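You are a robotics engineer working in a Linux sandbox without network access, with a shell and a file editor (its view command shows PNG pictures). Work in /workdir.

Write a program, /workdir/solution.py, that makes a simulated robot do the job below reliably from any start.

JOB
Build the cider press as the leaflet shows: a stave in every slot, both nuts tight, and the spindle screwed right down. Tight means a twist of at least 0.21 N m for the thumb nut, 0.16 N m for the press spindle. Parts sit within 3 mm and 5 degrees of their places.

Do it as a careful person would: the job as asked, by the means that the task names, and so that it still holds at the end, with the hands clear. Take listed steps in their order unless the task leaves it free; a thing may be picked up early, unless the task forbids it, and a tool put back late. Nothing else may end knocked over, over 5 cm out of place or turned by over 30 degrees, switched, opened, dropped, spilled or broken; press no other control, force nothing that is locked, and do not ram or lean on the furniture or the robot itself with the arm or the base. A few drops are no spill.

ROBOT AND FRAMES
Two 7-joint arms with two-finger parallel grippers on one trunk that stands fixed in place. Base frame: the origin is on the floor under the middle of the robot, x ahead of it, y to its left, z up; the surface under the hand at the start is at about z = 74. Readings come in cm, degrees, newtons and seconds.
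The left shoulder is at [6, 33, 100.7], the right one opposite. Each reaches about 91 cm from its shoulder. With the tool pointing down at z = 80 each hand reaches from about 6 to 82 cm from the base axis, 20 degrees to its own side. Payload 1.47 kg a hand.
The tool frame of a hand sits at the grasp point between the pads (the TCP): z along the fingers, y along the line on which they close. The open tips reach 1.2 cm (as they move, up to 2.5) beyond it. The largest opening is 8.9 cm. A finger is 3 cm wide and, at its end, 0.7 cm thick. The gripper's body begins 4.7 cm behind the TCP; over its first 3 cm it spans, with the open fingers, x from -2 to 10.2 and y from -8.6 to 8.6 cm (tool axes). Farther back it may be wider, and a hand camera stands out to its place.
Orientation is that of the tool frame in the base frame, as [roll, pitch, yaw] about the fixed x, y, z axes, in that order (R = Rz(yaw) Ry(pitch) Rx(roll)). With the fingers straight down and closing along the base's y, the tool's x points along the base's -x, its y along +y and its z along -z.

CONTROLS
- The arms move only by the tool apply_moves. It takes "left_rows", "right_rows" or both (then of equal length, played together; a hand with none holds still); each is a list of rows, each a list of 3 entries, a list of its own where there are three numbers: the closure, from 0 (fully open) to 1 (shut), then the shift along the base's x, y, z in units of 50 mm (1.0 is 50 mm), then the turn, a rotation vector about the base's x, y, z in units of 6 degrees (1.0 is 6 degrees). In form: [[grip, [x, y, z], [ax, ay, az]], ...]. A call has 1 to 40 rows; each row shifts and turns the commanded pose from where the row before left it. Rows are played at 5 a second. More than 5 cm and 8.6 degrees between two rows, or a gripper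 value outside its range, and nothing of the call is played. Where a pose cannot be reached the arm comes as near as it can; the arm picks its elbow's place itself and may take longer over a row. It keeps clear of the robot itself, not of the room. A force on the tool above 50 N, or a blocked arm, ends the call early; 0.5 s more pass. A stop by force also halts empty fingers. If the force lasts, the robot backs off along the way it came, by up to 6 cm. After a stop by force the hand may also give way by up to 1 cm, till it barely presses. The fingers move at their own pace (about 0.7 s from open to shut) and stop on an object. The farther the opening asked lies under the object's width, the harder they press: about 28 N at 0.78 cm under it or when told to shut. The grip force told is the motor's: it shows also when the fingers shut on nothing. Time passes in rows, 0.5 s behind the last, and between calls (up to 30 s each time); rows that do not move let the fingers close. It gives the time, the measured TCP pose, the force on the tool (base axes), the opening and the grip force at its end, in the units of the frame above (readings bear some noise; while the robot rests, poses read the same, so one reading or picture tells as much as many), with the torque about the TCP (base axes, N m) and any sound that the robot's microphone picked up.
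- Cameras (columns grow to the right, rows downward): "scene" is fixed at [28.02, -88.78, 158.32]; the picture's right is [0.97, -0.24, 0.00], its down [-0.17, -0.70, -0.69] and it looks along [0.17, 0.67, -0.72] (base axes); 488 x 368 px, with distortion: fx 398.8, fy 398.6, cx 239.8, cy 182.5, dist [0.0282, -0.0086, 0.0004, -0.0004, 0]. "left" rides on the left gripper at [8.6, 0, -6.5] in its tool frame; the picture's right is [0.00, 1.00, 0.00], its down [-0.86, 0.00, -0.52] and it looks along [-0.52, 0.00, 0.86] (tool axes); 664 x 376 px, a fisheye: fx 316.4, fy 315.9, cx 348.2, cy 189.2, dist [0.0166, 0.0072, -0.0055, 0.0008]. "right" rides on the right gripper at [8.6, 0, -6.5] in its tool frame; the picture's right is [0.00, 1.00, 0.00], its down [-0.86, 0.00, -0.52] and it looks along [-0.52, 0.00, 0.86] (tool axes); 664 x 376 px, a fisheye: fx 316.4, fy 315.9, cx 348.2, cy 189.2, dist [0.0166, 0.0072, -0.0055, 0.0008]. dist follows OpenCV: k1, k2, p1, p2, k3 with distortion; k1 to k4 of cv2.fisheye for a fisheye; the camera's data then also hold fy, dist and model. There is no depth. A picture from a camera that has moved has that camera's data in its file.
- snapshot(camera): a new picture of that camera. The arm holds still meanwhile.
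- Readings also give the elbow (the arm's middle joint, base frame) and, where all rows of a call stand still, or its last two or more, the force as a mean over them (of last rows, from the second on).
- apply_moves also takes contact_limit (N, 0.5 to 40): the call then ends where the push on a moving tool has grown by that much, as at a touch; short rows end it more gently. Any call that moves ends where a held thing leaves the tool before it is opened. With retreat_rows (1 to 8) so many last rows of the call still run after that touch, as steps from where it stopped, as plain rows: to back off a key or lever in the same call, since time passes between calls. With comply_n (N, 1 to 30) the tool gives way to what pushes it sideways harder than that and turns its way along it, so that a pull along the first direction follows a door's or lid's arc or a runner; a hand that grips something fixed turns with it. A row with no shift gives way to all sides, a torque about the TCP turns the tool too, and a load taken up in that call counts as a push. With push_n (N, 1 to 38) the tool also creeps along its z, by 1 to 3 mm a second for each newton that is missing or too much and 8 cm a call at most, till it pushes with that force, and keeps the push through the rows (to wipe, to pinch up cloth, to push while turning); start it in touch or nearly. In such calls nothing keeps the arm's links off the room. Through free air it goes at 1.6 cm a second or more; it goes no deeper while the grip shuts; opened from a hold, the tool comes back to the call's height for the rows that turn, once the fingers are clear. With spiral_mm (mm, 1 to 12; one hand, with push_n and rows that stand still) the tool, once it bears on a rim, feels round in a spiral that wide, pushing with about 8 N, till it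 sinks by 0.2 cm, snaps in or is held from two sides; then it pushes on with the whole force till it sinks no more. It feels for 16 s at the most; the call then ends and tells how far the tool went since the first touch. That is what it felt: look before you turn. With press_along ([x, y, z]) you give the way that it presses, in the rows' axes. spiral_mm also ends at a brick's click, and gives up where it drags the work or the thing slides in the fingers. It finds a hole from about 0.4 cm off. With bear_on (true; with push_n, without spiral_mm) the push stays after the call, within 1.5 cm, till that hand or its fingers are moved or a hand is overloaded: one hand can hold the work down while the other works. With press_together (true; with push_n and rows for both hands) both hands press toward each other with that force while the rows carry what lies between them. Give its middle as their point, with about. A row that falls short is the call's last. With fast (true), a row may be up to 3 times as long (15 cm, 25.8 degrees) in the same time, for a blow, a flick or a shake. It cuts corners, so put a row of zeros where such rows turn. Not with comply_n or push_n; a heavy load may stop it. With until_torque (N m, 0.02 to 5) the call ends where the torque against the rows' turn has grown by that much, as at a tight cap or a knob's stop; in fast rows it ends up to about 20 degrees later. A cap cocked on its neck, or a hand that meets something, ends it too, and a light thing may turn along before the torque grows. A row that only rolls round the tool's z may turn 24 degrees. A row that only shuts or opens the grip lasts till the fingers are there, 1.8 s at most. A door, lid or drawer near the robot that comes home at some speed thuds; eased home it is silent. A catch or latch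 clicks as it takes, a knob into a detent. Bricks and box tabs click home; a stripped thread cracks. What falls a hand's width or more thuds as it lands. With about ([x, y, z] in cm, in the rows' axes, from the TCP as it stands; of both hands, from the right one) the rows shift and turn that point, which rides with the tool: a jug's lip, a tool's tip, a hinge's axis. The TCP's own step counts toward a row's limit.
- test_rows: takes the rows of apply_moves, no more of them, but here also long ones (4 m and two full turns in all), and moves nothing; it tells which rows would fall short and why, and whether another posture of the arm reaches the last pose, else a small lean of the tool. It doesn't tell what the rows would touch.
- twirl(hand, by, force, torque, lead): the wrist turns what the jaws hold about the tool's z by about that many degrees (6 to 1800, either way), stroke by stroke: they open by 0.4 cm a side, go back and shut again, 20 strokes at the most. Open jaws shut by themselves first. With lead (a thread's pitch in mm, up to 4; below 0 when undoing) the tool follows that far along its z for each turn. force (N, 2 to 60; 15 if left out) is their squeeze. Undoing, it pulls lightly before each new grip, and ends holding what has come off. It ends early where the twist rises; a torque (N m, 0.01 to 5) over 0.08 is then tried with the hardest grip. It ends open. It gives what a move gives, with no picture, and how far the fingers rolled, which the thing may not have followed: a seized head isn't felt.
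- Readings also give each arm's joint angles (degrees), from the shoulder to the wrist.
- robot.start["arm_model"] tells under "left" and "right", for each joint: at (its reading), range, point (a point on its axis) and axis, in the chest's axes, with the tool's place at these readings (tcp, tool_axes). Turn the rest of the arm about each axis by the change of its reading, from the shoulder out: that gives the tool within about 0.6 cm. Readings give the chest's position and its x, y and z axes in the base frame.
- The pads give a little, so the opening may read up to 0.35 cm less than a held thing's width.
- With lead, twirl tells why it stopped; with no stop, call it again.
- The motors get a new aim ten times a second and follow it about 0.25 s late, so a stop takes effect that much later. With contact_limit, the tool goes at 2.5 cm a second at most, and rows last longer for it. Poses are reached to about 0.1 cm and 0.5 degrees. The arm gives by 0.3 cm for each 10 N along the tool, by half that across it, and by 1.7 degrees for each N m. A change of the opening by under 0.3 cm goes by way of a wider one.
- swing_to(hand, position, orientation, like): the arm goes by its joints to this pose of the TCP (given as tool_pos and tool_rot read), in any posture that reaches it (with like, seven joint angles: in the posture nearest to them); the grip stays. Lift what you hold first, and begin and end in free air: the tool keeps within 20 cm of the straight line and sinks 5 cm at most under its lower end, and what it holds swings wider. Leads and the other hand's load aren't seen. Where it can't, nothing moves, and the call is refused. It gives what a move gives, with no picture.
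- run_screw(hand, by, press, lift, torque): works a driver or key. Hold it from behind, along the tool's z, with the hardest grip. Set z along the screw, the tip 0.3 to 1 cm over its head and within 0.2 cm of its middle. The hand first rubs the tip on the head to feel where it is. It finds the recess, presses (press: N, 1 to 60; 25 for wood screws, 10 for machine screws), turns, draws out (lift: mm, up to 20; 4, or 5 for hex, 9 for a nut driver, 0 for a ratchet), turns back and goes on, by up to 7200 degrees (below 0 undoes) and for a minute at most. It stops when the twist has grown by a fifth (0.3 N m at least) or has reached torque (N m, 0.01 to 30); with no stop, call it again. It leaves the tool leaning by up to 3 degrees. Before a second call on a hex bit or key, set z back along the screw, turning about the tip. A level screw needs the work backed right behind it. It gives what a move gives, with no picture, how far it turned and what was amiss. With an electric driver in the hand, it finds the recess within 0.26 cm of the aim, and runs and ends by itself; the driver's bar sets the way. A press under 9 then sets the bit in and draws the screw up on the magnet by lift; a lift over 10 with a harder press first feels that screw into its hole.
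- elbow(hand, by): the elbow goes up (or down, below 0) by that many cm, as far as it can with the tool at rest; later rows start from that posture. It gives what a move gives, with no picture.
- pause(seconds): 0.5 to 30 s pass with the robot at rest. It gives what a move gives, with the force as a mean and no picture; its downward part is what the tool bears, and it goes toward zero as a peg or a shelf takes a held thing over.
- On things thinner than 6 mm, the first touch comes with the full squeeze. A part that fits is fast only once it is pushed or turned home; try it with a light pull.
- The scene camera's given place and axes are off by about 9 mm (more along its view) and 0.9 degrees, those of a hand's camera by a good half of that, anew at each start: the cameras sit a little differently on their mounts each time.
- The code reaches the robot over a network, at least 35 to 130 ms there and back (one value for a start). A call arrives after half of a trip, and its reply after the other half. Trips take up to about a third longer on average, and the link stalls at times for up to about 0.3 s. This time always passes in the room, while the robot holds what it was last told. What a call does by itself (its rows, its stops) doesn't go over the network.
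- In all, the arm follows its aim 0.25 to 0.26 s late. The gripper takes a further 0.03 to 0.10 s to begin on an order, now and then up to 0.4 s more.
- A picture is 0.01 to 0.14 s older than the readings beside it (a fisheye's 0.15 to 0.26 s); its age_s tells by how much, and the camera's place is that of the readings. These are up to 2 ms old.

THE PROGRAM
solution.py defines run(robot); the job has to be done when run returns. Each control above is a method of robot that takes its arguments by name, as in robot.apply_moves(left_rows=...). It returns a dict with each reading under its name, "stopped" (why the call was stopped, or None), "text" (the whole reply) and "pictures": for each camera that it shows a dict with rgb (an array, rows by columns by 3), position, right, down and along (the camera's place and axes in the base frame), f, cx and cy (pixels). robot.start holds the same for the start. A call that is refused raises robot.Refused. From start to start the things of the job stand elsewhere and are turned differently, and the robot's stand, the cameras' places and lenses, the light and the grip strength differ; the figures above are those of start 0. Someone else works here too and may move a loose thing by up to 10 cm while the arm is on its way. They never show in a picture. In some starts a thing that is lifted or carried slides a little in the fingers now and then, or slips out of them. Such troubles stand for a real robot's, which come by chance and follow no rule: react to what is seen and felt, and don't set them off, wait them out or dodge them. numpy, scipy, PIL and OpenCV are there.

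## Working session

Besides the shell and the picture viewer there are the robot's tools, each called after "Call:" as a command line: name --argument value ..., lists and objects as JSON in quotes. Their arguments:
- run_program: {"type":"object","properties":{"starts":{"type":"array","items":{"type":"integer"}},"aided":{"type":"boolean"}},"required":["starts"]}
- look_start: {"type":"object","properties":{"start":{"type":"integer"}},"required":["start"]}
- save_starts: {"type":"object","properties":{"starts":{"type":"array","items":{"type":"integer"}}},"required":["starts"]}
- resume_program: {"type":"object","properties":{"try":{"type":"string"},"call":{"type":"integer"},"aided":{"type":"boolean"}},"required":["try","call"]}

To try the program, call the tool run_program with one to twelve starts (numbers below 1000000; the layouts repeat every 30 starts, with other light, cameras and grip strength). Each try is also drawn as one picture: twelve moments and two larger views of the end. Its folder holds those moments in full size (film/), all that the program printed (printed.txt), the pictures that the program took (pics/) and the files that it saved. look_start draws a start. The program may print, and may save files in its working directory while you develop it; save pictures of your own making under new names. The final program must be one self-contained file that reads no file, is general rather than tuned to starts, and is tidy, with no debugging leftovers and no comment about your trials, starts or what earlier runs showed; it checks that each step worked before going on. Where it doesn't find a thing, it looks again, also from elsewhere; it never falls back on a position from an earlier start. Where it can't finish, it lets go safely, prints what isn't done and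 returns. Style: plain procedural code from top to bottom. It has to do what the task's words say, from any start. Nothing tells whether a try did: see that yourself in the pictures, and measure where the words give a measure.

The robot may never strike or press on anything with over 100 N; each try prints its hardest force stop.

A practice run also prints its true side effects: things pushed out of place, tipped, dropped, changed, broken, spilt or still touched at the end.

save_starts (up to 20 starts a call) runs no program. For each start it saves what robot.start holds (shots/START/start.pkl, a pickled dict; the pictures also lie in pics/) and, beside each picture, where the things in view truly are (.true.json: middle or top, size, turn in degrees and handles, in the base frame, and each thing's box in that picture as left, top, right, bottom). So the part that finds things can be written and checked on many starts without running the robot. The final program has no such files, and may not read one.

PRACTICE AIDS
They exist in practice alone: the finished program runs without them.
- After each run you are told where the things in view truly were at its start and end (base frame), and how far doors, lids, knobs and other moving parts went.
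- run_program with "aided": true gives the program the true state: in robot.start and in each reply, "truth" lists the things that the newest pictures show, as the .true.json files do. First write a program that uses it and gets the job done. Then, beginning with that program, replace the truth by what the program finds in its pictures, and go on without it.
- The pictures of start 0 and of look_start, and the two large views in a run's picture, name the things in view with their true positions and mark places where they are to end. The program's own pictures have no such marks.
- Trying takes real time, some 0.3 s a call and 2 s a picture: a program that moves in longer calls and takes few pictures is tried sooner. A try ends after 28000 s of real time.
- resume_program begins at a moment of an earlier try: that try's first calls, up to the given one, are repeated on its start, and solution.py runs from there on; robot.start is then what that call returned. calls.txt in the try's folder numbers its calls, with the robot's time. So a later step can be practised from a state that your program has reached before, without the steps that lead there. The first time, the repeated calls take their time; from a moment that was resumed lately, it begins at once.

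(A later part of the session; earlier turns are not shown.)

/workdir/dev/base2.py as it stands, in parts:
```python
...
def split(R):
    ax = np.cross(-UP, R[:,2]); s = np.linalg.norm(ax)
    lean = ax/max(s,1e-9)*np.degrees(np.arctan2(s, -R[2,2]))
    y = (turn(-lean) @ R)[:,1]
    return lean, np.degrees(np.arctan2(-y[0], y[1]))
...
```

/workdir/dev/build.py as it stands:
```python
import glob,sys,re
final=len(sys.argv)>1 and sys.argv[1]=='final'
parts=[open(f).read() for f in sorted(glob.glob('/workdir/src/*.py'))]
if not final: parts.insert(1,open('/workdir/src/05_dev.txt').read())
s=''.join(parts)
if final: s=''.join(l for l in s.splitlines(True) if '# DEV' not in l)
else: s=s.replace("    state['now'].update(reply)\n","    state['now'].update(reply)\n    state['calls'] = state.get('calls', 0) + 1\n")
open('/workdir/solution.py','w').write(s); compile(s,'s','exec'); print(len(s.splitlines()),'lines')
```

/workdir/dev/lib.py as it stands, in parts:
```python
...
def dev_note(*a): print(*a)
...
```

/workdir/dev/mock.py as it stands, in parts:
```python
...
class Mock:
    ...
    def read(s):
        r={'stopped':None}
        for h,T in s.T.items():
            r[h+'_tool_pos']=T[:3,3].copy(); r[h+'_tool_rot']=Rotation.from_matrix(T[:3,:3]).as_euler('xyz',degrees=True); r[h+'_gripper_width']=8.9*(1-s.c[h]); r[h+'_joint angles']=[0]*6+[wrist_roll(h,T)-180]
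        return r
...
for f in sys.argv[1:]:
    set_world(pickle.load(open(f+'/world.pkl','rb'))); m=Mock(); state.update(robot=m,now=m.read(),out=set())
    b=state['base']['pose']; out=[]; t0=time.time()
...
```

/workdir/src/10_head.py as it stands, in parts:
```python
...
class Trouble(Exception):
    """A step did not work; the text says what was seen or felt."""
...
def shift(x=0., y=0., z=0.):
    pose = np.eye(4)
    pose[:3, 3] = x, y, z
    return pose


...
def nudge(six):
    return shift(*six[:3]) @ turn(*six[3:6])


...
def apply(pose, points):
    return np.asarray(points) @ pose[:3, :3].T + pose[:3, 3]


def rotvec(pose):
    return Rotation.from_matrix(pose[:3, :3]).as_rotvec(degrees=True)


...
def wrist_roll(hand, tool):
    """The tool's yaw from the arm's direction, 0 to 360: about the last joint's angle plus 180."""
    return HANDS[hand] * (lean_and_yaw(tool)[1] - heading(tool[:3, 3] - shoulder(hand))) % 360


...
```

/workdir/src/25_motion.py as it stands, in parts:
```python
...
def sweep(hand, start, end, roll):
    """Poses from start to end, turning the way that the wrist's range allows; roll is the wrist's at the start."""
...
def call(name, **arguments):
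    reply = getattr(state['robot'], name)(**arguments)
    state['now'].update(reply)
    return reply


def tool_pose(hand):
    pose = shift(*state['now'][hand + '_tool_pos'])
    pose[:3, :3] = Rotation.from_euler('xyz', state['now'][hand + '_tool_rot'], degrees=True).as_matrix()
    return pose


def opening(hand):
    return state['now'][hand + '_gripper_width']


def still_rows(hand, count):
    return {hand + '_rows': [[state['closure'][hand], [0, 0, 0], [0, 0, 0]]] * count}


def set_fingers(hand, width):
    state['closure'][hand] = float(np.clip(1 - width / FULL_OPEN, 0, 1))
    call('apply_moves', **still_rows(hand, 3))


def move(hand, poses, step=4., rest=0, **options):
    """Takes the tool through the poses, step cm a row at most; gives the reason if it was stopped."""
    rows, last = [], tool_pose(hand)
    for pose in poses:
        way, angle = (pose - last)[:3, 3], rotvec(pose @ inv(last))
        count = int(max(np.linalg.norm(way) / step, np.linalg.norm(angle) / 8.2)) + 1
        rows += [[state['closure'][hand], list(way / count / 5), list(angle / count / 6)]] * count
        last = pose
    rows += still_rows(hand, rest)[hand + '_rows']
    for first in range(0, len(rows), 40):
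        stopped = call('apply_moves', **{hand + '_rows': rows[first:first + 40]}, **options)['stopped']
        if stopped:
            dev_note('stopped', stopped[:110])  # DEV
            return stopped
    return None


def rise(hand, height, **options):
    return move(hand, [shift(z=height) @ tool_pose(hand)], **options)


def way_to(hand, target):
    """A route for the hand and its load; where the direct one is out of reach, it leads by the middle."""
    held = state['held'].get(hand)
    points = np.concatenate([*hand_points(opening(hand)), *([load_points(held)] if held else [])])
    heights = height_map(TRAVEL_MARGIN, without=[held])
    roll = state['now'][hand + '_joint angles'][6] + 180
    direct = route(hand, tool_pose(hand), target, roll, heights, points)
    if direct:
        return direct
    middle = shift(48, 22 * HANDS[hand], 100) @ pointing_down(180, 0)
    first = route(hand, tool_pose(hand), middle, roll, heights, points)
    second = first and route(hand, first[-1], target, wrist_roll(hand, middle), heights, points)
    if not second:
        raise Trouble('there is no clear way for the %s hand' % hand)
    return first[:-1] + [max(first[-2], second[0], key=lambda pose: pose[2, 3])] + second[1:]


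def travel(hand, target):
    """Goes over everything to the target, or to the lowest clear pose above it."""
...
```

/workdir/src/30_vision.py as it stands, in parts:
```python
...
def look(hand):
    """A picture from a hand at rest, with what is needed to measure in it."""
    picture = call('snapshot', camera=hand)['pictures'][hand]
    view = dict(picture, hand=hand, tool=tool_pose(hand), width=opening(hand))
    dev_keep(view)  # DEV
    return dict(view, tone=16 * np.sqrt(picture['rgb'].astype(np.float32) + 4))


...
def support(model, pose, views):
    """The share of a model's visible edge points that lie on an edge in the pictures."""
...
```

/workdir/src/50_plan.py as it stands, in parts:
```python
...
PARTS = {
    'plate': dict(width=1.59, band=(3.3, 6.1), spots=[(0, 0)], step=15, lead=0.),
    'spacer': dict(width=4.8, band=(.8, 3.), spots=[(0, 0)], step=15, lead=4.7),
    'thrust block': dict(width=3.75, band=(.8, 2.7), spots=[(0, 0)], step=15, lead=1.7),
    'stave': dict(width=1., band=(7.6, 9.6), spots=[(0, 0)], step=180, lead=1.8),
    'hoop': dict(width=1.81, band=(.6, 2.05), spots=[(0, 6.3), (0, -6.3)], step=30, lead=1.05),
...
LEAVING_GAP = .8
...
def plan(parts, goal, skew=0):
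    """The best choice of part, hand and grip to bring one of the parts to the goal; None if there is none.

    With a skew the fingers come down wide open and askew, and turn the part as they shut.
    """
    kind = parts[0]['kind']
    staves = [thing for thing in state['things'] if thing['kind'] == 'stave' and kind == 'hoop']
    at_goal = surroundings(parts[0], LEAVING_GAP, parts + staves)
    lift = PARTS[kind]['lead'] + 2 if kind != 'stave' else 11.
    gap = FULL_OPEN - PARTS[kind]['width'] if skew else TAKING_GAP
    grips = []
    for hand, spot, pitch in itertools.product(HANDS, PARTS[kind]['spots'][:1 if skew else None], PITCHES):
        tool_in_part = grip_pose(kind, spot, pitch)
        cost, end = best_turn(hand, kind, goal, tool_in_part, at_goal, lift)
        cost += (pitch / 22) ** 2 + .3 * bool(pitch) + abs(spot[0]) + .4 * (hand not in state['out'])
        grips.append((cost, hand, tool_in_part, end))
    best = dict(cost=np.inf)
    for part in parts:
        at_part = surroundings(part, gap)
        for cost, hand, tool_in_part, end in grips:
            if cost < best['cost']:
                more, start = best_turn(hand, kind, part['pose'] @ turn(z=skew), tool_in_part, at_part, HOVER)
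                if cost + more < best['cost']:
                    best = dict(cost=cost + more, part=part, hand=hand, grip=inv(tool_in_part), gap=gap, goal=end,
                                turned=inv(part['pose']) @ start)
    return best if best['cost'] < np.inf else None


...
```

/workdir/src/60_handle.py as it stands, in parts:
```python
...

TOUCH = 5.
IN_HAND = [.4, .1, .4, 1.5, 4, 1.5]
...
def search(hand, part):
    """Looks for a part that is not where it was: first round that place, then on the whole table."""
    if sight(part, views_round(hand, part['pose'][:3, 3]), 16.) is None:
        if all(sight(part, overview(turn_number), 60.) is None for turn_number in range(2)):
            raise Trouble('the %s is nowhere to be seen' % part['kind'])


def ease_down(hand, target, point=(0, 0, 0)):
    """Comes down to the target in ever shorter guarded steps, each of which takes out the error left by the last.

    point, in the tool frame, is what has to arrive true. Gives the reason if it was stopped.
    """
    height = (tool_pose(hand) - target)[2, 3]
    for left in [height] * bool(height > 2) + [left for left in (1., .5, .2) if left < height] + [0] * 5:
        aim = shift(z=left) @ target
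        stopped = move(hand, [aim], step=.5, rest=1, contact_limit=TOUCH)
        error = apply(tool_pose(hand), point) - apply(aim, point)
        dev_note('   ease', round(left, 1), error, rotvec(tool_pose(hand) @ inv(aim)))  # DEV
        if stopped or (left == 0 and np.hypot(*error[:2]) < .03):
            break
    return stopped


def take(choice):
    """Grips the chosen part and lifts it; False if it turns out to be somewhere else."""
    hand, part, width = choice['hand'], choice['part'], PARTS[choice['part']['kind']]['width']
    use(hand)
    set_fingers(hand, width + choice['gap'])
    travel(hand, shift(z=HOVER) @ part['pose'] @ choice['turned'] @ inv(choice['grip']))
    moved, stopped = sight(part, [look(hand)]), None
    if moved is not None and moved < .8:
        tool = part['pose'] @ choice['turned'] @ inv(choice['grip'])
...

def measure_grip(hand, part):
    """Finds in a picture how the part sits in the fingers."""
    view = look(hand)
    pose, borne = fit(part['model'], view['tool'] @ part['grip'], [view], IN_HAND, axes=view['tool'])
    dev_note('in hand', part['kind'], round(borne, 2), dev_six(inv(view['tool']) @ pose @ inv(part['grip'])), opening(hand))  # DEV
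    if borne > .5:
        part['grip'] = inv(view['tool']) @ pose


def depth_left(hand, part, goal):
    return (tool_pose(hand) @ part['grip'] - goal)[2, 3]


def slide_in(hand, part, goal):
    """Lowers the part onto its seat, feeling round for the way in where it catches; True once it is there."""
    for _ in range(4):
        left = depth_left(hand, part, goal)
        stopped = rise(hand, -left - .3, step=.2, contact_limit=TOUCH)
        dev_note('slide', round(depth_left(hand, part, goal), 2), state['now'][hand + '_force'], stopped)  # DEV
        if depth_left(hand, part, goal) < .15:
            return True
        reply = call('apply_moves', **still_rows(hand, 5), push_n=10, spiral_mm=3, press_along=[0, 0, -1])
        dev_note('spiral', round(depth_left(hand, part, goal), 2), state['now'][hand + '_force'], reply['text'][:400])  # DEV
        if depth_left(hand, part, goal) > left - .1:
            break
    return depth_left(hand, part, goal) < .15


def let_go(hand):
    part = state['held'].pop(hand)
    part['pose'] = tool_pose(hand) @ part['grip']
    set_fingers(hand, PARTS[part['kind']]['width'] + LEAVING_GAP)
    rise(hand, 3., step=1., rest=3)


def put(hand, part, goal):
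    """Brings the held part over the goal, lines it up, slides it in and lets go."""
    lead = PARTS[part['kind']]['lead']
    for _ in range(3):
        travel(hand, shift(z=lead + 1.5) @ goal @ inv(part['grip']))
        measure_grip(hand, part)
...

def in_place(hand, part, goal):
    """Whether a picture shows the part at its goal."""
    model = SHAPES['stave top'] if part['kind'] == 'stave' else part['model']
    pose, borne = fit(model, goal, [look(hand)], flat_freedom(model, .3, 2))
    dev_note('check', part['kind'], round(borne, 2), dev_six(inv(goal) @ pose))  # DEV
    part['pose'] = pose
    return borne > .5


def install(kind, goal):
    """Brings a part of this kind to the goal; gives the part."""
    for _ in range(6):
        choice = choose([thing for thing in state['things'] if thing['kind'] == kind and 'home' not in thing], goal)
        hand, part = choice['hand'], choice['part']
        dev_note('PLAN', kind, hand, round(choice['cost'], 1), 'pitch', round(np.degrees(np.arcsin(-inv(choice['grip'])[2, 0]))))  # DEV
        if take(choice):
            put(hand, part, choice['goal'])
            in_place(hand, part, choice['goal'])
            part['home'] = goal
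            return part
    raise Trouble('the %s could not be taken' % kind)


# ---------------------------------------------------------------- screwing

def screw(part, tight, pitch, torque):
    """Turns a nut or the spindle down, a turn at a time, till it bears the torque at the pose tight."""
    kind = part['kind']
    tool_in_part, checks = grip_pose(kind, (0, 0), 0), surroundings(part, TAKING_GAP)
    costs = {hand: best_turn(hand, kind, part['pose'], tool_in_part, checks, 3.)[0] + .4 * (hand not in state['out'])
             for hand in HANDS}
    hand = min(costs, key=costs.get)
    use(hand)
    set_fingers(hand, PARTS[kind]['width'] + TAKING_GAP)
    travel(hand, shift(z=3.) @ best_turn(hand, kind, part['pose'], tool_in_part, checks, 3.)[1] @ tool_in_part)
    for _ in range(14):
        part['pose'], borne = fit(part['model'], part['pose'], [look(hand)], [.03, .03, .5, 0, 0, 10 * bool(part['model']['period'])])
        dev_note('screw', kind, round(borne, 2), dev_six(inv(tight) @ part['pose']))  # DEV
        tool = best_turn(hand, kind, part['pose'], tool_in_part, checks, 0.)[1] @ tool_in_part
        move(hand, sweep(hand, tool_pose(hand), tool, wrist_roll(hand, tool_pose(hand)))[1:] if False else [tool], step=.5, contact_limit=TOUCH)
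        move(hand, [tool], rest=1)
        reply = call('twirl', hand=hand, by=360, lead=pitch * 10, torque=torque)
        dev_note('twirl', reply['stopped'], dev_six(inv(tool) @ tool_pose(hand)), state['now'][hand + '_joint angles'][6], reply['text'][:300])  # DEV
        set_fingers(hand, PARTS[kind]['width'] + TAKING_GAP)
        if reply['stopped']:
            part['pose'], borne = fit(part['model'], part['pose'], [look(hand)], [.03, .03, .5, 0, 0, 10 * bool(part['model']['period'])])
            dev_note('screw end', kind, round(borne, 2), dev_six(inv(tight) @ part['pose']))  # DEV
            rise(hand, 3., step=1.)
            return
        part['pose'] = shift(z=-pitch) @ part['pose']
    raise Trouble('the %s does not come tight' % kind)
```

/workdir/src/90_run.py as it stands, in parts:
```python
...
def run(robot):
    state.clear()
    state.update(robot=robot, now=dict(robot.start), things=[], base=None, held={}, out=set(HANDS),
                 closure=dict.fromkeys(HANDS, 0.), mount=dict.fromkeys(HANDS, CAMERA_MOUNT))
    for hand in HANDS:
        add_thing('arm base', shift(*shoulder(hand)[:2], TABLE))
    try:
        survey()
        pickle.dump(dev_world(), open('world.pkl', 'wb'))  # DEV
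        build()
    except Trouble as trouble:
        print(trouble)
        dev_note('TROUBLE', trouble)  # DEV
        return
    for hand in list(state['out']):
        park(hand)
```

```bash
cd /workdir
python3 - <<'E'
s=open('src/25_motion.py').read()
old=s[s.index('def move(hand'):s.index('def way_to(')]
s=s.replace(old,'''def move(hand, poses, step=4., rest=0, **options):
    """Takes the tool through the poses, step cm a row at most; gives the reason if it was stopped.

    Rows count from the commanded pose, which the tool meets only roughly. So that pose is kept track of, and
    pulled part of the way to each reading.
    """
    rows, last = [], state['aim'].pop(hand, tool_pose(hand))
    for pose in poses:
        way, angle = (pose - last)[:3, 3], rotvec(pose @ inv(last))
        count = int(max(np.linalg.norm(way) / step, np.linalg.norm(angle) / 8.2)) + 1
        rows += [[state['closure'][hand], list(way / count / 5), list(angle / count / 6)]] * count
        last = pose
    rows += still_rows(hand, rest)[hand + '_rows']
    for first in range(0, len(rows), 40):
        stopped = call('apply_moves', **{hand + '_rows': rows[first:first + 40]}, **options)['stopped']
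        if stopped:
            dev_note('stopped', stopped[:300] if 'as was asked' not in stopped else '')  # DEV
            return stopped
    error = inv(last) @ tool_pose(hand)
    if np.linalg.norm(error[:3, 3]) < .4:
        state['aim'][hand] = last @ nudge(.3 * np.r_[error[:3, 3], rotvec(error)])
    return None


def rise(hand, height, **options):
    return move(hand, [shift(z=height) @ state['aim'].get(hand, tool_pose(hand))], **options)


def feel(name, hand, **arguments):
    """A call in which the robot chooses the tool's way itself."""
    state['aim'].pop(hand, None)
    return call(name, **arguments, **(dict(hand=hand) if name == 'twirl' else still_rows(hand, 5)))


''')
open('src/25_motion.py','w').write(s)

s=open('src/50_plan.py').read()
s=s.replace("cost += (pitch / 22) ** 2 + .3 * bool(pitch)","cost += (pitch / 22) ** 2 + .3 * bool(pitch) - .01 * pitch")
open('src/50_plan.py','w').write(s)

s=open('src/60_handle.py').read()
old=s[s.index('def ease_down'):s.index('def take(')]
s=s.replace(old,'''def ease_down(hand, target, point):
    """Comes down to the target in guarded steps, till point (tool frame) lies true; gives the reason of a stop."""
    height = (tool_pose(hand) - target)[2, 3]
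    for left in [height] * bool(height > 1.5) + [left for left in (1., .4) if left < height] + [0] * 3:
        aim = shift(z=left) @ target
        stopped = move(hand, [aim], step=.5 if left > .5 else .2, contact_limit=TOUCH)
        error = apply(tool_pose(hand), point) - apply(aim, point)
        dev_note('   ease', round(left, 1), error, rotvec(tool_pose(hand) @ inv(aim)))  # DEV
        if stopped or (left == 0 and np.hypot(*error[:2]) < .06):
            break
    return stopped


''')
old=s[s.index('def measure_grip'):s.index('def in_place')]
s=s.replace(old,'''def measure_grip(hand, part):
    """Finds in a picture how the part sits in the fingers."""
    view = look(hand)
    expected = view['tool'] @ part['grip']
    pose, borne = fit(part['model'], expected, [view], IN_HAND, axes=view['tool'])
    dev_note('in hand', part['kind'], round(support(part['model'], expected, [view]), 2), round(borne, 2), dev_six(inv(view['tool']) @ pose @ inv(part['grip'])), opening(hand))  # DEV
    dev_truth(part, expected)  # DEV


def depth_left(hand, part, goal):
    return (tool_pose(hand) @ part['grip'] - goal)[2, 3]


def slide_in(hand, part, goal):
    """Lowers the part onto its seat, feeling round for the way in where it catches; True once it is there."""
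    enough = np.clip(PARTS[part['kind']]['lead'] / 2, .3, 1.)
    for _ in range(4):
        left = depth_left(hand, part, goal)
        stopped = rise(hand, -left - .5, step=.13, contact_limit=TOUCH)
        dev_note('slide', round(depth_left(hand, part, goal), 2), state['now'][hand + '_force'], state['now'][hand + '_torque'])  # DEV
        if depth_left(hand, part, goal) < enough or part['kind'] == 'stave':
            break
        reply = feel('apply_moves', hand, push_n=8, spiral_mm=3, press_along=[0, 0, -1])
        dev_note('spiral', round(depth_left(hand, part, goal), 2), state['now'][hand + '_force'], reply['stopped'], reply['text'].split('\\n')[-1][:300])  # DEV
        if depth_left(hand, part, goal) > left - .2:
            break
    return depth_left(hand, part, goal) < enough


def let_go(hand):
    part = state['held'].pop(hand)
    part['pose'] = tool_pose(hand) @ part['grip']
    set_fingers(hand, PARTS[part['kind']]['width'] + LEAVING_GAP)
    rise(hand, 3., step=1., rest=3)


def put(hand, part, goal):
    """Brings the held part over the goal, lines it up, slides it in and lets go."""
    lead = PARTS[part['kind']]['lead']
    travel(hand, shift(z=lead + 1.5) @ goal @ inv(part['grip']))
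    measure_grip(hand, part)
    for aside in 0, .15, -.15, .3, -.3:
        stopped = ease_down(hand, shift(z=lead + .4) @ goal @ shift(aside) @ inv(part['grip']), part['grip'][:3, 3])
        if slide_in(hand, part, goal):
            return let_go(hand)
        rise(hand, lead + 1. - depth_left(hand, part, goal), step=.5, rest=3)
        measure_grip(hand, part)
    raise Trouble('the %s does not go into its place' % part['kind'])


''')
s=s.replace('''        if take(choice):
            put(hand, part, choice['goal'])
            in_place(hand, part, choice['goal'])
            part['home'] = goal
            return part
''','''        try:
            if take(choice):
                put(hand, part, choice['goal'])
                in_place(hand, part, choice['goal'])
                part['home'] = goal
                return part
        except Trouble as trouble:
            dev_note('TROUBLE', trouble, opening(hand), dev_six(tool_pose(hand)))  # DEV
            call('pause', seconds=1.)
            look(hand)  # DEV
            dev_truth(part, tool_pose(hand) @ part['grip'])  # DEV
            if opening(hand) > .4:
                raise
            state['held'].pop(hand)
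            search(hand, part)
''')
s=s.replace("call('twirl', hand=hand, by=360","feel('twirl', hand, by=360").replace("move(hand, sweep(hand, tool_pose(hand), tool, wrist_roll(hand, tool_pose(hand)))[1:] if False else [tool], step=.5, contact_limit=TOUCH)","move(hand, [tool], step=.5, contact_limit=TOUCH)").replace("reply['text'][:300]","reply['text'].split('\\n')[-1][:300]")
s=s.replace("TOUCH = 5.","TOUCH = 4.")
open('src/60_handle.py','w').write(s)
s=open('src/90_run.py').read()
s=s.replace("held={}, out","held={}, aim={}, out")
open('src/90_run.py','w').write(s)
open('src/05_dev.txt','a').write('''def dev_truth(part, expected):
    T = [t for t in state['now'].get('truth') or [] if part['kind'].split()[0] in t['name']]
    if T:
        m = apply(expected, [0, 0, {'thrust block': 1.6}.get(part['kind'], part['model']['height'] / 2)])
        t = min(T, key=lambda t: np.linalg.norm(np.array(t['centre']) - m))
        dev_note('   truth', part['kind'], t['centre'], 'off', (np.array(t['centre']) - m) @ expected[:3, :3], 'tilt', t.get('tilt'))
''')
E
sed -i "s/now=m.read(),out=set())/now=m.read(),out=set(),aim={})/" dev/mock.py
python3 dev/build.py
```

```text
1128 lines
```

Call:
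run_program --starts '[0,1,2]' --aided true

```text
start 0: the program ran to its end; ended at 1590 s after 675 calls; force stops 0; side effects: none; picture: runs/021_start0/film.png
truly, at the start (base frame, cm): oak stave middle [38.9, 17.7, 79.8], turned -78.0 degrees; oak stave middle [39.8, 13.8, 79.8], turned -78.0 degrees; oak stave middle [40.6, 9.9, 79.8], turned -78.0 degrees; oak stave middle [44.6, 19.0, 79.8], turned -78.0 degrees; oak stave middle [45.4, 15.1, 79.8], turned -78.0 degrees; oak stave middle [46.3, 11.1, 79.8], turned -78.0 degrees; oak stave middle [40.8, -30.4, 79.8], turned -83.0 degrees; oak stave middle [41.3, -34.3, 79.8], turned -83.0 degrees; oak stave middle [41.8, -38.3, 79.8], turned -83.0 degrees; oak stave middle [46.6, -29.6, 79.8], turned -83.0 degrees; oak stave middle [47.1, -33.6, 79.8], turned -83.0 degrees; oak stave middle [47.5, -37.6, 79.8], turned -83.0 degrees; pressing plate middle [49.9, -54.0, 77.0], turned -99.0 degrees; spacer block middle [56.7, -28.3, 75.5], turned 168.0 degrees; iron thrust block middle [34.8, -35.8, 75.6], turned -171.0 degrees; basket hoop middle [62.3, 14.9, 75.0], turned -119.0 degrees
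truly, at the end (base frame, cm): oak stave middle [59.5, -10.0, 81.8], turned -90.0 degrees; oak stave middle [58.7, -13.0, 81.8], turned -120.0 degrees; oak stave middle [56.5, -15.2, 81.8], turned -150.0 degrees; oak stave middle [58.7, -7.0, 81.8], turned 120.0 degrees; oak stave middle [56.5, -4.8, 81.8], turned 150.0 degrees; oak stave middle [50.5, -15.2, 81.8], turned -30.0 degrees; oak stave middle [53.5, -16.0, 81.8], turned 0.0 degrees; oak stave middle [48.4, -13.2, 81.8], turned 120.0 degrees; oak stave middle [53.5, -4.0, 81.8], turned -180.0 degrees; oak stave middle [48.3, -7.0, 81.8], turned 60.0 degrees; oak stave middle [47.7, -10.3, 83.4], turned 89.0 degrees; oak stave middle [50.5, -4.8, 81.8], turned 30.0 degrees; pressing plate middle [53.5, -10.0, 81.8], turned -38.0 degrees; spacer block middle [53.5, -10.0, 81.7], turned -163.0 degrees; iron thrust block middle [53.5, -9.9, 84.8], turned -141.0 degrees; basket hoop middle [53.6, -9.9, 87.4], turned -59.0 degrees

start 1: the program ran to its end; ended at 1577 s after 651 calls; force stops 0; side effects: none; picture: runs/021_start1/film.png
truly, at the start (base frame, cm): oak stave middle [48.2, 32.2, 79.8], turned -122.0 degrees; oak stave middle [46.1, 28.8, 79.8], turned -122.0 degrees; oak stave middle [44.0, 25.4, 79.8], turned -122.0 degrees; oak stave middle [53.1, 29.2, 79.8], turned -122.0 degrees; oak stave middle [51.0, 25.8, 79.8], turned -122.0 degrees; oak stave middle [48.9, 22.3, 79.8], turned -122.0 degrees; oak stave middle [49.1, -12.6, 79.8], turned -99.0 degrees; oak stave middle [48.5, -16.6, 79.8], turned -99.0 degrees; oak stave middle [47.9, -20.5, 79.8], turned -99.0 degrees; oak stave middle [54.9, -13.5, 79.8], turned -99.0 degrees; oak stave middle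 [54.2, -17.5, 79.8], turned -99.0 degrees; oak stave middle [53.6, -21.4, 79.8], turned -99.0 degrees; pressing plate middle [47.4, -34.1, 77.0], turned 167.0 degrees; spacer block middle [70.0, -21.6, 75.5], turned -94.0 degrees; iron thrust block middle [58.8, -35.1, 75.6], turned -170.0 degrees; basket hoop middle [68.4, 28.3, 75.0], turned 147.0 degrees
truly, at the end (base frame, cm): oak stave middle [63.7, 8.0, 81.8], turned 120.0 degrees; oak stave middle [61.5, 10.2, 81.8], turned 150.0 degrees; oak stave middle [58.5, 11.0, 81.8], turned 0.0 degrees; oak stave middle [61.5, -0.2, 81.8], turned -150.0 degrees; oak stave middle [58.5, -1.0, 81.8], turned 0.0 degrees; oak stave middle [55.5, 10.2, 81.8], turned 30.0 degrees; oak stave middle [63.7, 2.0, 81.8], turned 60.0 degrees; oak stave middle [64.5, 5.0, 81.8], turned -90.0 degrees; oak stave middle [55.5, -0.2, 81.8], turned -30.0 degrees; oak stave middle [52.5, 5.0, 81.8], turned 90.0 degrees; oak stave middle [53.3, 8.0, 81.8], turned -120.0 degrees; pressing plate middle [58.4, 5.0, 81.8], turned -162.0 degrees; spacer block middle [58.4, 5.1, 81.7], turned 172.0 degrees; iron thrust block middle [58.5, 5.0, 84.8], turned -19.0 degrees; basket hoop middle [58.7, 4.9, 86.6], turned 118.0 degrees; cross beam middle [58.5, 5.0, 90.3], turned -90.0 degrees

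start 2: the program ran to its end; ended at 1558 s after 647 calls; force stops 0; side effects: none; picture: runs/021_start2/film.png
truly, at the start (base frame, cm): oak stave middle [32.6, 19.8, 79.8], turned -90.0 degrees; oak stave middle [32.7, 15.8, 79.8], turned -90.0 degrees; oak stave middle [32.7, 11.8, 79.8], turned -90.0 degrees; oak stave middle [38.4, 19.8, 79.8], turned -90.0 degrees; oak stave middle [38.5, 15.8, 79.8], turned -90.0 degrees; oak stave middle [38.5, 11.8, 79.8], turned -90.0 degrees; oak stave middle [36.5, -32.3, 79.8], turned -70.0 degrees; oak stave middle [37.8, -36.1, 79.8], turned -70.0 degrees; oak stave middle [39.2, -39.9, 79.8], turned -70.0 degrees; oak stave middle [41.9, -30.4, 79.8], turned -70.0 degrees; oak stave middle [43.3, -34.2, 79.8], turned -70.0 degrees; oak stave middle [44.6, -37.9, 79.8], turned -70.0 degrees; pressing plate middle [59.4, -29.2, 77.0], turned -49.0 degrees; spacer block middle [72.9, -44.4, 75.5], turned -64.0 degrees; iron thrust block middle [29.6, -31.7, 75.6], turned -107.0 degrees; basket hoop middle [52.6, 11.1, 75.0], turned 31.0 degrees
truly, at the end (base frame, cm): oak stave middle [53.7, -13.0, 81.8], turned -120.0 degrees; oak stave middle [53.7, -7.0, 81.8], turned 120.0 degrees; oak stave middle [54.5, -10.0, 81.8], turned -90.0 degrees; oak stave middle [51.5, -15.2, 81.8], turned -150.0 degrees; oak stave middle [51.5, -4.8, 81.8], turned 150.0 degrees; oak stave middle [48.5, -16.0, 81.8], turned 179.0 degrees; oak stave middle [48.5, -4.0, 81.8], turned 0.0 degrees; oak stave middle [42.5, -10.0, 81.8], turned 90.0 degrees; pressing plate middle [48.5, -10.0, 81.8], turned -19.0 degrees; spacer block middle [48.5, -10.0, 81.7], turned -109.0 degrees; iron thrust block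 middle [48.5, -10.1, 84.8], turned -17.0 degrees; basket hoop middle [48.7, -10.0, 86.5], turned 31.0 degrees; cross beam middle [48.4, -10.1, 90.3], turned -90.0 degrees; thumb nut middle [48.5, 0.4, 92.0], turned 93.0 degrees; thumb nut middle [48.5, -20.4, 92.0], turned 92.0 degrees; press spindle middle [48.4, -10.1, 90.5], turned 123.0 degrees
```

```bash
cd /workdir; for s in 0 1 2; do echo == $s; awk '/PLAN/{f=1} f' runs/021_start$s/log.txt | grep -e 'in hand' -e slide -e spiral -e check -e TROUBLE -e truth -e 'stopped .' | cut -d']' -f2- | tr -s ' ' | sed 's/\[ /[/g; s/in hand //; s/^ truth [a-z ]*\[[^]]*\]//; s/\( slide [-0-9.]*\).*/\1/' | cut -c1-200 | awk '{printf "%s", $0} /check|TROUBLE/{print ""}'; done
```

```text
== 0
 plate 0.85 0.92 [-0.04 0. -0.04 -0.13 0.62 0. ] 1.6 off [0.06 0. -0.05] tilt 0 slide 0.0 check plate 0.88 [0. -0.04 0. 0. 0. -0. ]
 spacer 0.92 0.95 [-0.06 0.04 -0. 0.39 1.78 -0.01] 4.65 off [0.1 0.03 -0.03] tilt 0 slide 0.03 check spacer 0.65 [0.06 0.03 0. 0. 0. -0. ]
 thrust block 0.64 0.84 [0.09 0. -0.02 -0.03 -1.15 -0. ] 3.76 off [0.04 -0.02 0. ] tilt 0 slide -0.03 check thrust block 0.92 [-0.03 -0.04 0. 0. 0. -0. ]
 stave 0.56 0.77 [-0.04 0. 0.1 0.35 -0.04 -0.01] 1.01 off [0.02 -0.07 0.01] tilt 0 slide 1.54 stave 0.49 0.84 [0.12 -0.02 0.01 0.1 -1.11 -0.15] 1.01 off [-0. 0. -0.02] tilt 0 slide 0.01 check stave 0.76 [-0.07 -0.03 0. 0. 0. -0.18]
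 stave 0.71 0.93 [0.11 0.01 -0.01 0.34 -0.97 -0.01] 1.04 off [0.06 0. -0.03] tilt 0 slide -0.02 check stave 0.61 [-0.05 0.03 0. 0. 0. -0.24]
 stave 0.7 0.84 [0.09 0.03 -0.03 0.04 -0.42 0.01] 1.0 off [0.05 -0.02 -0.25] tilt 0 slide 0.2 check stave 0.52 [-0.09 0.08 0. 0. 0. 1.82]
 stave 0.65 0.88 [-0.06 0.02 0.16 -0.05 -0.52 0.12] 1.0 off [-0.04 0.01 -0.02] tilt 0 slide 0.02 check stave 0.65 [0.08 -0.04 0. 0. 0. 0.13]
 stave 0.52 0.86 [-0.4 -0. 0.31 0.23 1.08 -0.13] 0.99 off [-0.04 -0.09 -0.03] tilt 0 slide 0.02 check stave 0.63 [0.09 -0.01 0. 0. 0. -0.45]
 stave 0.14 0.28 [-0.2 -0. 0.21 -0.08 0.54 0.06] 0.98 off [-0.01 0.03 0.01] tilt 0 slide 1.56 stave 0.21 0.24 [-0.17 -0. 0.17 -0.01 0.42 0.01] 0.98 off [-0. 0. -0.06] tilt 0 slide 0.02 check stave 0.89 [0.03 0.02 0. 0. 0. 0.26]
 stave 0.85 0.95 [-0.2 0.05 -0.04 0.08 1.28 -0.1 ] 0.99 off [-0.09 0.01 -0.04] tilt 0 slide -0.01 check stave 0.89 [-0.09 -0.05 0. 0. 0. -0.74]
 stave 0.56 0.98 [-0.01 0.05 0.12 0.58 -0.77 0.22] 1.02 off [0.03 -0.01 -0.06] tilt 0 slide 0.01 check stave 0.8 [-0.1 -0.04 0. 0. 0. 0.28]
 stave 0.6 0.93 [-0.24 0.03 0.47 -0.09 0.2 0.1 ] 1.01 off [-0.04 -0.04 -0.23] tilt 0 slide 0.22 check stave 0.63 [0.01 0.04 0. 0. 0. -0.05]
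 stave 0.72 0.86 [0.03 0.04 0.24 0.42 -0.23 0.13] 1.0 off [0.02 -0.05 -0.37] tilt 0 slide 0.36 check stave 0.76 [0.09 0.04 0. 0. 0. 1.43]
 stopped stopped in row 3 (right hand): the held thing left the tool; the commanded pose is now the measured one TROUBLE the right hand was stopped on its way: stopped in row 3 (right hand): the held thing left the tool; the commanded pose is now the measured one 0.0 [47.06 -31.02 96.14 142.05 -100.37 9.39]
 off [1.52 -0.25 -10.94] tilt 0 stave 0.48 0.76 [0. 0.04 -0.18 0.75 0.1 0.26] 1.0 off [0.01 -0. -0.03] tilt 0 slide 0.0 check stave 0.59 [0.03 0. 0. 0. 0. -0.54]
 stave 0.51 0.82 [0.7 0.06 -0.76 0.35 0.33 0.19] 0.99 off [-0.91 -0. 1.03] tilt 0 slide 0.8 check stave 0.46 [0.01 -0.2 0. 0. 0. -1.03]
 hoop 0.65 0.84 [0.03 -0.04 0.07 0.37 -0.35 0.05] 1.84 off [-0.11 0. 0.04] tilt 0 slide 0.19 check hoop 0.34 [-0.13 0.05 0. 0. 0. -0. ]
 beam 0.91 0.98 [-0.02 0.02 0.02 -0.08 -0.04 -0.04] 3.6 slide 0.01 check beam 0.93 [-0.04 -0.04 0. 0. 0. -0.02]
 nut 0.68 0.81 [-0.4 0.01 0.38 0.59 0.05 -0.02] 3.0 slide -0.07 check nut 0.8 [-0.02 0.02 0. 0. 0. -0. ]
 stopped stopped in row 12 (left hand): the held thing left the tool; the commanded pose is now the measured one TROUBLE the left hand was stopped on its way: stopped in row 12 (left hand): the held thing left the tool; the commanded pose is now the measured one 0.01 [52.92 6.83 96.42 174.62 -31.92 14.45]
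 nut 0.63 0.87 [-0.35 0.02 0.28 -0.16 -1.37 -0.01] 2.77 slide 0.43 spiral -0.16 [-0.1, -0.3, -0.2] stopped in row 5 (right hand): it sank and bears again, or is held from two sides; the commanded pose is now the measured one stopped in row 5 (right hand): it sank an slide -0.16 check nut 0.8 [-0.01 0.01 0. 0. 0. 0. ]
 spindle 0.26 0.77 [0.05 0.02 -0.16 0.45 -1.83 0.11] 4.83 slide -0.08 check spindle 0.54 [-0.05 0.11 0. 0. 0. -0.1 ]
== 1
 plate 0.93 0.92 [-0.06 0. -0.02 -0.01 0.92 -0. ] 1.55 off [0.04 0.04 -0.01] tilt 0 slide 0.02 check plate 0.91 [0.05 -0.01 0. 0. 0. -0. ]
 spacer 0.79 0.94 [-0. 0. -0.06 -0.45 1.55 0.09] 4.42 off [0.05 0.04 -0.01] tilt 0 slide 0.01 check spacer 0.8 [0.01 -0.09 0. 0. 0. 0. ]
 thrust block 0.92 0.92 [0.06 0.01 -0.06 -0.01 0.15 0. ] 3.78 off [0.06 0.04 0.04] tilt 0 slide -0.06 check thrust block 0.93 [-0.15 -0.04 0. 0. 0. -0. ]
 stave 0.43 0.85 [-0.08 0.01 0.1 -0.25 0.71 0.14] 0.98 off [-0.04 -0.04 0. ] tilt 0 slide -0.0 check stave 0.65 [-0.03 0.04 0. 0. 0. -0.36]
 stave 0.64 0.63 [-0.16 -0.04 0.1 -0.53 0.44 -0.03] 1.03 off [0.04 -0.04 -0. ] tilt 0 slide 0.0 check stave 0.57 [-0.08 -0.02 0. 0. 0. 1.12]
 stave 0.49 0.83 [-0.24 -0.01 0.13 -0.51 1.11 0.02] 0.99 off [0.04 0.04 0.02] tilt 0 slide 0.01 check stave 0.48 [0.16 -0.05 0. 0. 0. -1.41]
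 stave 0.55 0.82 [-0.41 0.06 0.3 0.34 1.39 0.26] 0.98 off [-0.03 0.03 -0.01] tilt 0 slide 0.01 check stave 0.63 [-0.12 -0.03 0. 0. 0. 1.39]
 stave 0.65 0.84 [-0.45 0.02 0.36 0.39 1.22 0.04] 1.02 off [-0.04 0.04 -0.03] tilt 0 slide 0.0 check stave 0.63 [-0.02 -0.02 0. 0. 0. -0.49]
 stave 0.8 0.98 [-0.13 -0.01 0.06 -0.01 0.03 0.04] 0.99 off [-0.01 0.01 -0.02] tilt 0 slide 1.51 stave 0.68 0.88 [0.04 -0.01 -0.09 -0.27 -0.9 0.23] 0.99 off [0.06 0. 0.01] tilt 0 slide 1.56 stave 0.56 0.88 [0.09 -0.01 -0.13 -0.37 -1.2 0.31] 0.99 off [-0.01 -0.06 0.04] tilt 0 slide -0.03 check stave 0.87 [-0.03 0.01 0. 0. 0. 0.48]
 stave 0.66 0.8 [-0.17 0.04 0.07 0.44 0.75 -0.31] 1.03 off [0.05 -0.01 0. ] tilt 0 slide 1.5 stave 0.73 0.95 [0.01 -0.05 -0.09 -0.3 -0.8 0.14] 1.03 off [0.06 0.03 0.01] tilt 0 slide 1.81 stave 0.78 0.95 [-0.02 -0.03 -0.06 -0.13 -0.62 0.07] 1.03 off [0.11 0.02 0.04] tilt 0 slide -0.02 check stave 0.78 [-0.01 -0.02 0. 0. 0. -0.35]
 stave 0.76 0.95 [-0.04 0.03 0.1 0.4 -0.4 0.05] 1.0 off [0.04 0.05 0.04] tilt 0 slide 0.03 check stave 0.7 [0.08 -0.03 0. 0. 0. 0.04]
 stave 0.7 0.88 [-0.01 -0.03 0.08 -0.3 -0.66 -0.1 ] 1.0 off [0.02 -0.04 -0.02] tilt 0 slide -0.01 check stave 0.74 [-0.07 -0.02 0. 0. 0. -1.2 ]
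 stave 0.76 0.81 [0.04 0.05 0.04 0.36 -0.67 0.2 ] 1.0 off [0.04 0.06 -0.03] tilt 0 slide 0.01 check stave 0.78 [-0.13 0.04 0. 0. 0. 0.74]
 stave 0.48 0.77 [-0.01 0.02 0.05 0.54 0.97 0.26] 1.01 off [0.01 0. 0.08] tilt 0 slide -0.01 check stave 0.7 [-0.04 -0.02 0. 0. 0. -0.99]
 stave 0.77 0.93 [-0.17 0.03 0.17 0.29 0.36 0.13] 1.01 off [0.04 0.03 -0.02] tilt 0 slide -0.01 check stave 0.63 [-0.13 0.02 0. 0. 0. 0.65]
 hoop 0.28 0.83 [0.13 0.05 -0.02 -0.43 -0.95 -0.21] 1.72 off [-0.14 0.08 0.07] tilt 0 slide -0.07 check hoop 0.82 [-0.16 -0.04 0. 0. 0. -0. ]
 beam 0.92 0.97 [-0.02 0. 0.02 -0.3 0.12 -0.01] 3.6 slide 0.02 check beam 0.87 [0.09 0.03 0. 0. 0. -0.05]
 nut 0.72 0.93 [-0.49 0.02 0.47 0.25 -0.26 -0.03] 2.92 slide -0.03 check nut 0.73 [0.01 0.02 0. 0. 0. 0. ]
 nut 0.68 0.87 [-0.02 0.02 -0.02 0.79 3.12 -0.08] 2.75 slide 0.59 spiral -0.09 [0.9, -0.3, 0.1] stopped in row 5 (left hand): it sank and bears again, or is held from two sides; the commanded pose is now the measured one stopped in row 5 (left hand): it sank and be slide -0.09 check nut 0.69 [0.03 0.04 0. 0. 0. -0. ]
 spindle 0.53 0.76 [0.04 0.08 -0.02 0.47 -1.22 -0.2 ] 4.83 slide 0.07 check spindle 0.62 [-0.03 -0.05 0. 0. 0. 1.09]
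== 2
 plate 0.87 0.89 [-0.05 0. -0.03 0.03 0.78 -0. ] 1.6 off [0.06 0. 0.01] tilt 0 slide -0.0 check plate 0.88 [-0.01 -0.01 0. 0. 0. -0. ]
 spacer 0.81 0.97 [0.04 0.01 -0.08 -0.22 1.09 0.03] 4.8 off [0.01 -0.04 -0.01] tilt 0 slide -0.02 check spacer 0.75 [-0.1 0.02 0. 0. 0. -0. ]
 thrust block 0.66 0.66 [-0.06 0.01 0.03 -0.29 1.16 0.01] 3.73 off [0.06 -0.02 0.01] tilt 0 slide -0.04 check thrust block 0.69 [-0.12 0.1 0. 0. 0. 0. ]
 stave 0.33 0.84 [-0.18 0.01 0.18 -0.39 0.4 0.16] 1.0 off [-0.01 0.02 0.04] tilt 0 slide -0.01 check stave 0.74 [-0.01 0.01 0. 0. 0. -0.07]
 stave 0.77 0.9 [-0.3 -0.02 0.18 -0.43 0.98 -0.06] 0.99 off [0.05 0.02 0.06] tilt 0 slide -0.03 check stave 0.54 [0.08 0. 0. 0. 0. -0.43]
 stave 0.6 0.72 [-0.09 0.02 -0.04 0.21 0.44 -0.04] 0.99 off [0.04 -0.03 -0.03] tilt 0 slide 0.01 check stave 0.65 [-0.04 0.02 0. 0. 0. -0.34]
 stave 0.77 0.91 [0.05 -0.02 0.01 0.05 -0.93 0.07] 0.99 off [-0.03 -0.04 0.03] tilt 0 slide -0.02 check stave 0.61 [-0.09 0.01 0. 0. 0. 0.46]
 stave 0.63 0.72 [-0.18 0.01 0.16 0.14 1.59 0.06] 0.99 off [0.07 -0.02 -0.64] tilt 1 slide 0.66 check stave 0.65 [0.01 0.01 0. 0. 0. -0.05]
 stave 0.83 0.95 [-0.17 0.02 -0.09 0.09 0.71 -0.16] 0.99 off [0.07 0.04 0.02] tilt 0 slide -0.02 check stave 0.83 [-0.04 0.07 0. 0. 0. -0.11]
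 stave 0.1 0.28 [-0.26 -0. 0.25 0.06 0.65 -0.05] 0.99 off [-0.04 0.01 -0.01] tilt 0 slide -0.02 check stave 0.82 [0.01 0. 0. 0. 0. -0.44]
 stave 0.67 0.79 [-0.44 0.05 0.21 0.62 1.43 0.02] 0.99 off [0.01 0.06 0.07] tilt 0 slide 0.25 check stave 0.63 [0.16 0.01 0. 0. 0. 0.85]
 stave 0.73 0.73 [-0.01 0.01 0.04 0.2 1.93 0.33] 0.99 off [0.03 -0.02 0.04] tilt 0 slide -0.01 check stave 0.65 [-0.02 0.03 0. 0. 0. 0.16]
 stave 0.77 0.87 [-0.1 0.07 0.06 0.62 -0.12 -0.27] 0.99 off [0.04 -0.03 0.01] tilt 1 slide -0.03 check stave 0.7 [0.12 -0.01 0. 0. 0. 0.54]
 stave 0.6 0.81 [-0.32 0.04 0.2 0.54 2.98 0.2 ] 1.0 off [-0.02 -0.07 -0.03] tilt 0 slide -0.01 check stave 0.54 [-0.11 0.01 0. 0. 0. -0.1 ]
 stave 0.7 0.93 [-0.36 0.07 0.26 0.64 1.17 0.14] 1.02 off [-0.03 0.05 -0.03] tilt 0 slide -0.0 check stave 0.63 [-0.08 -0.01 0. 0. 0. 1.15]
 hoop 0.67 0.89 [0.04 -0.04 0.04 0.36 -0.4 0.07] 1.86 off [-0.02 -0.03 0.07] tilt 0 slide -0.07 check hoop 0.7 [-0.13 0.1 0. 0. 0. -0. ]
 stopped stopped in row 7 (left hand): the held thing left the tool; the commanded pose is now the measured one TROUBLE the left hand was stopped on its way: stopped in row 7 (left hand): the held thing left the tool; the commanded pose is now the measured one 0.0 [55.84 14.61 86.16 173.33 -47.74 0.07]
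 beam 0.81 0.9 [-0.08 0.01 0.06 -0.39 0.04 -0.31] 3.59 slide 1.39 spiral 0.0 [1.0, 0.4, -1.9] stopped in row 5 (left hand): it sank and bears again, or is held from two sides; the commanded pose is now the measured one stopped in row 5 (left hand): it sank and bear slide -0.01 check beam 0.86 [-0.02 0.09 0. 0. 0. -0.29]
 nut 0.66 0.84 [-0.3 0.05 0.2 0.05 -1.34 -0.04] 2.73 slide -0.19 check nut 0.64 [-0.07 0.01 0. 0. 0. -0. ]
 nut 0.71 0.89 [-0.29 0.04 0.06 0.51 3.13 0.09] 2.92 slide -0.02 check nut 0.65 [-0.03 0.01 0. 0. 0. -0. ]
 spindle 0.39 0.7 [0.09 0. -0.06 0.55 -1.58 -0.07] 4.85 slide 0.87 check spindle 0.52 [0.09 0.06 0. 0. 0. 0.35]
```

```bash
cd /workdir
for s in 2; do grep -e screw -e twirl runs/021_start$s/log.txt | tr -s ' ' | cut -c1-190; done; grep -h -e 'screw end' -A0 -B1 runs/021_start[01]/log.txt | grep screw; grep -h twirl runs/021_start0/log.txt | tail -1
```

```text
[498 919s] screw nut 0.78 [ 0.05 -0.04 0.78 0. 0. 135. ]
[501 941s] twirl None [ 0. -0.01 0.04 0.47 0.16 179.83] -171.0 strokes: 3
[503 942s] screw nut 0.83 [ 0.05 -0.03 0.57 0. 0. 135. ]
[506 967s] twirl None [ 0.03 -0.01 0.16 0.31 -0.16 -179.67] -174.8 strokes: 3
[508 968s] screw nut 0.9 [ 0.05 -0.03 0.48 0. 0. 135. ]
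[511 1006s] twirl None [-0.04 0.03 0.33 -0.24 0.46 31.83] -14.4 strokes: 4
[513 1007s] screw nut 0.82 [ 0.01 -0.04 0.4 0. 0. 135. ]
[516 1029s] twirl None [ -0.07 -0.01 0.12 -0.31 -0. -179.97] -158.9 strokes: 3
[518 1030s] screw nut 0.92 [ 0.02 -0.03 0.23 0. 0. 135. ]
[521 1069s] twirl None [-0.04 -0.03 0.3 -0.17 -0.15 32.53] -14.2 strokes: 4
[523 1070s] screw nut 0.83 [ 0.02 -0.02 0.14 0. 0. 135. ]
[526 1092s] twirl None [ -0.07 -0.06 0.18 -0.16 0.63 -179.97] -158.2 strokes: 3
[528 1093s] screw nut 0.87 [ 0.03 -0.02 -0.03 0. 0. 135. ]
[531 1115s] twirl the twist at the wrist rose to the torque asked for [-0.07 -0.07 0.07 0.31 -0.3 63.23] -28.9 stopped: the twist at the wrist rose to the torque asked for
[533 1116s] screw end nut 0.9 [ -0. -0.02 -0.03 0. 0. 135. ]
[561 1168s] screw nut 0.73 [ -0. 0.01 0.79 0. 0. 135. ]
[564 1199s] twirl None [-0.05 0.01 0.15 0. -0. -0.07] 1.0 strokes: 4
[566 1201s] screw nut 0.87 [ -0.01 -0.01 0.69 0. 0. 135. ]
[569 1231s] twirl None [ 0.03 -0.03 0.18 -0.2 -0.1 -0.27] 1.0 strokes: 4
[571 1232s] screw nut 0.85 [ -0.02 -0.01 0.56 0. 0. 135. ]
[574 1262s] twirl None [ 0.02 -0.02 0.19 -0. 0.3 0.23] 1.3 strokes: 4
[576 1263s] screw nut 0.87 [ -0.03 -0.01 0.41 0. 0. 135. ]
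[579 1292s] twirl None [-0.06 -0.01 0.07 -0.1 -0.2 0.13] 1.3 strokes: 4
[581 1294s] screw nut 0.83 [ -0.04 -0.02 0.29 0. 0. 135. ]
[584 1324s] twirl None [ 0.01 -0.01 0.12 -0.1 0.2 0.13] 1.3 strokes: 4
[586 1325s] screw nut 0.87 [ -0.04 -0.02 0.14 0. 0. 135. ]
[589 1355s] twirl None [ 0.06 -0.03 0.04 -0.2 -0.5 0.03] 1.4 strokes: 4
[591 1356s] screw nut 0.8 [ -0.05 -0.02 0.04 0. 0. 135. ]
[594 1372s] twirl the twist at the wrist rose to the torque asked for [-0.04 0.01 0.04 -0.01 -0.2 -7.57] -6.5 stopped: the twist at the wrist rose to the torque asked for
[596 1373s] screw end nut 0.89 [ -0.06 -0.03 0.01 0. 0. 135. ]
[623 1414s] screw spindle 0.56 [ -0.05 -0.04 1.83 -0. -0. -179.04]
[626 1446s] twirl None [ 0.01 -0.02 0.39 -0.4 0. -0.11] 28.4 strokes: 4
[628 1447s] screw spindle 0.51 [ -0.02 -0.04 1.49 -0. -0. -179.53]
[631 1478s] twirl None [-0.01 -0.01 0.37 -0.6 0.1 0.51] 29.6 strokes: 4
[633 1479s] screw spindle 0.54 [ 0.01 -0.05 1.11 0. 0. 179.64]
[636 1510s] twirl None [-0.11 -0.01 0.44 -0.1 -0.2 -0.13] 29.2 strokes: 4
[638 1511s] screw spindle 0.55 [ 0.02 -0.05 0.73 0. 0. 179.71]
[641 1548s] twirl the twist at the wrist rose to the torque asked for [-0.07 -0.02 0.38 -0.3 0.11 -4.06] 25.7 stopped: the twist at the wrist rose to the torque asked for
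[643 1550s] screw end spindle 0.21 [ 0.02 -0.07 0.59 0. 0. 177.27]
[535 1113s] screw end nut 0.85 [ -0.01   0.03  -0.03   0.     0.   150.  ]
[624 1405s] screw end nut 0.85 [  -0.02   -0.05   -0.07   -0.     -0.   -165.  ]
[671 1581s] screw end spindle 0.47 [   0.16   -0.11    0.35   -0.     -0.   -178.1 ]
[535 1137s] screw end nut 0.9 [ -0.08   0.03  -0.03   0.     0.   165.  ]
[599 1386s] screw end nut 0.81 [ -0.13   0.05  -0.04   0.     0.   150.  ]
[647 1568s] screw end spindle 0.26 [  -0.07    0.02    0.52   -0.     -0.   -116.54]
[669 1580s] twirl the twist at the wrist rose to the torque asked for [-0.09 -0.02  0.37 -0.1   0.1  -4.89] 23.6 stopped: the twist at the wrist rose to the torque asked for
```

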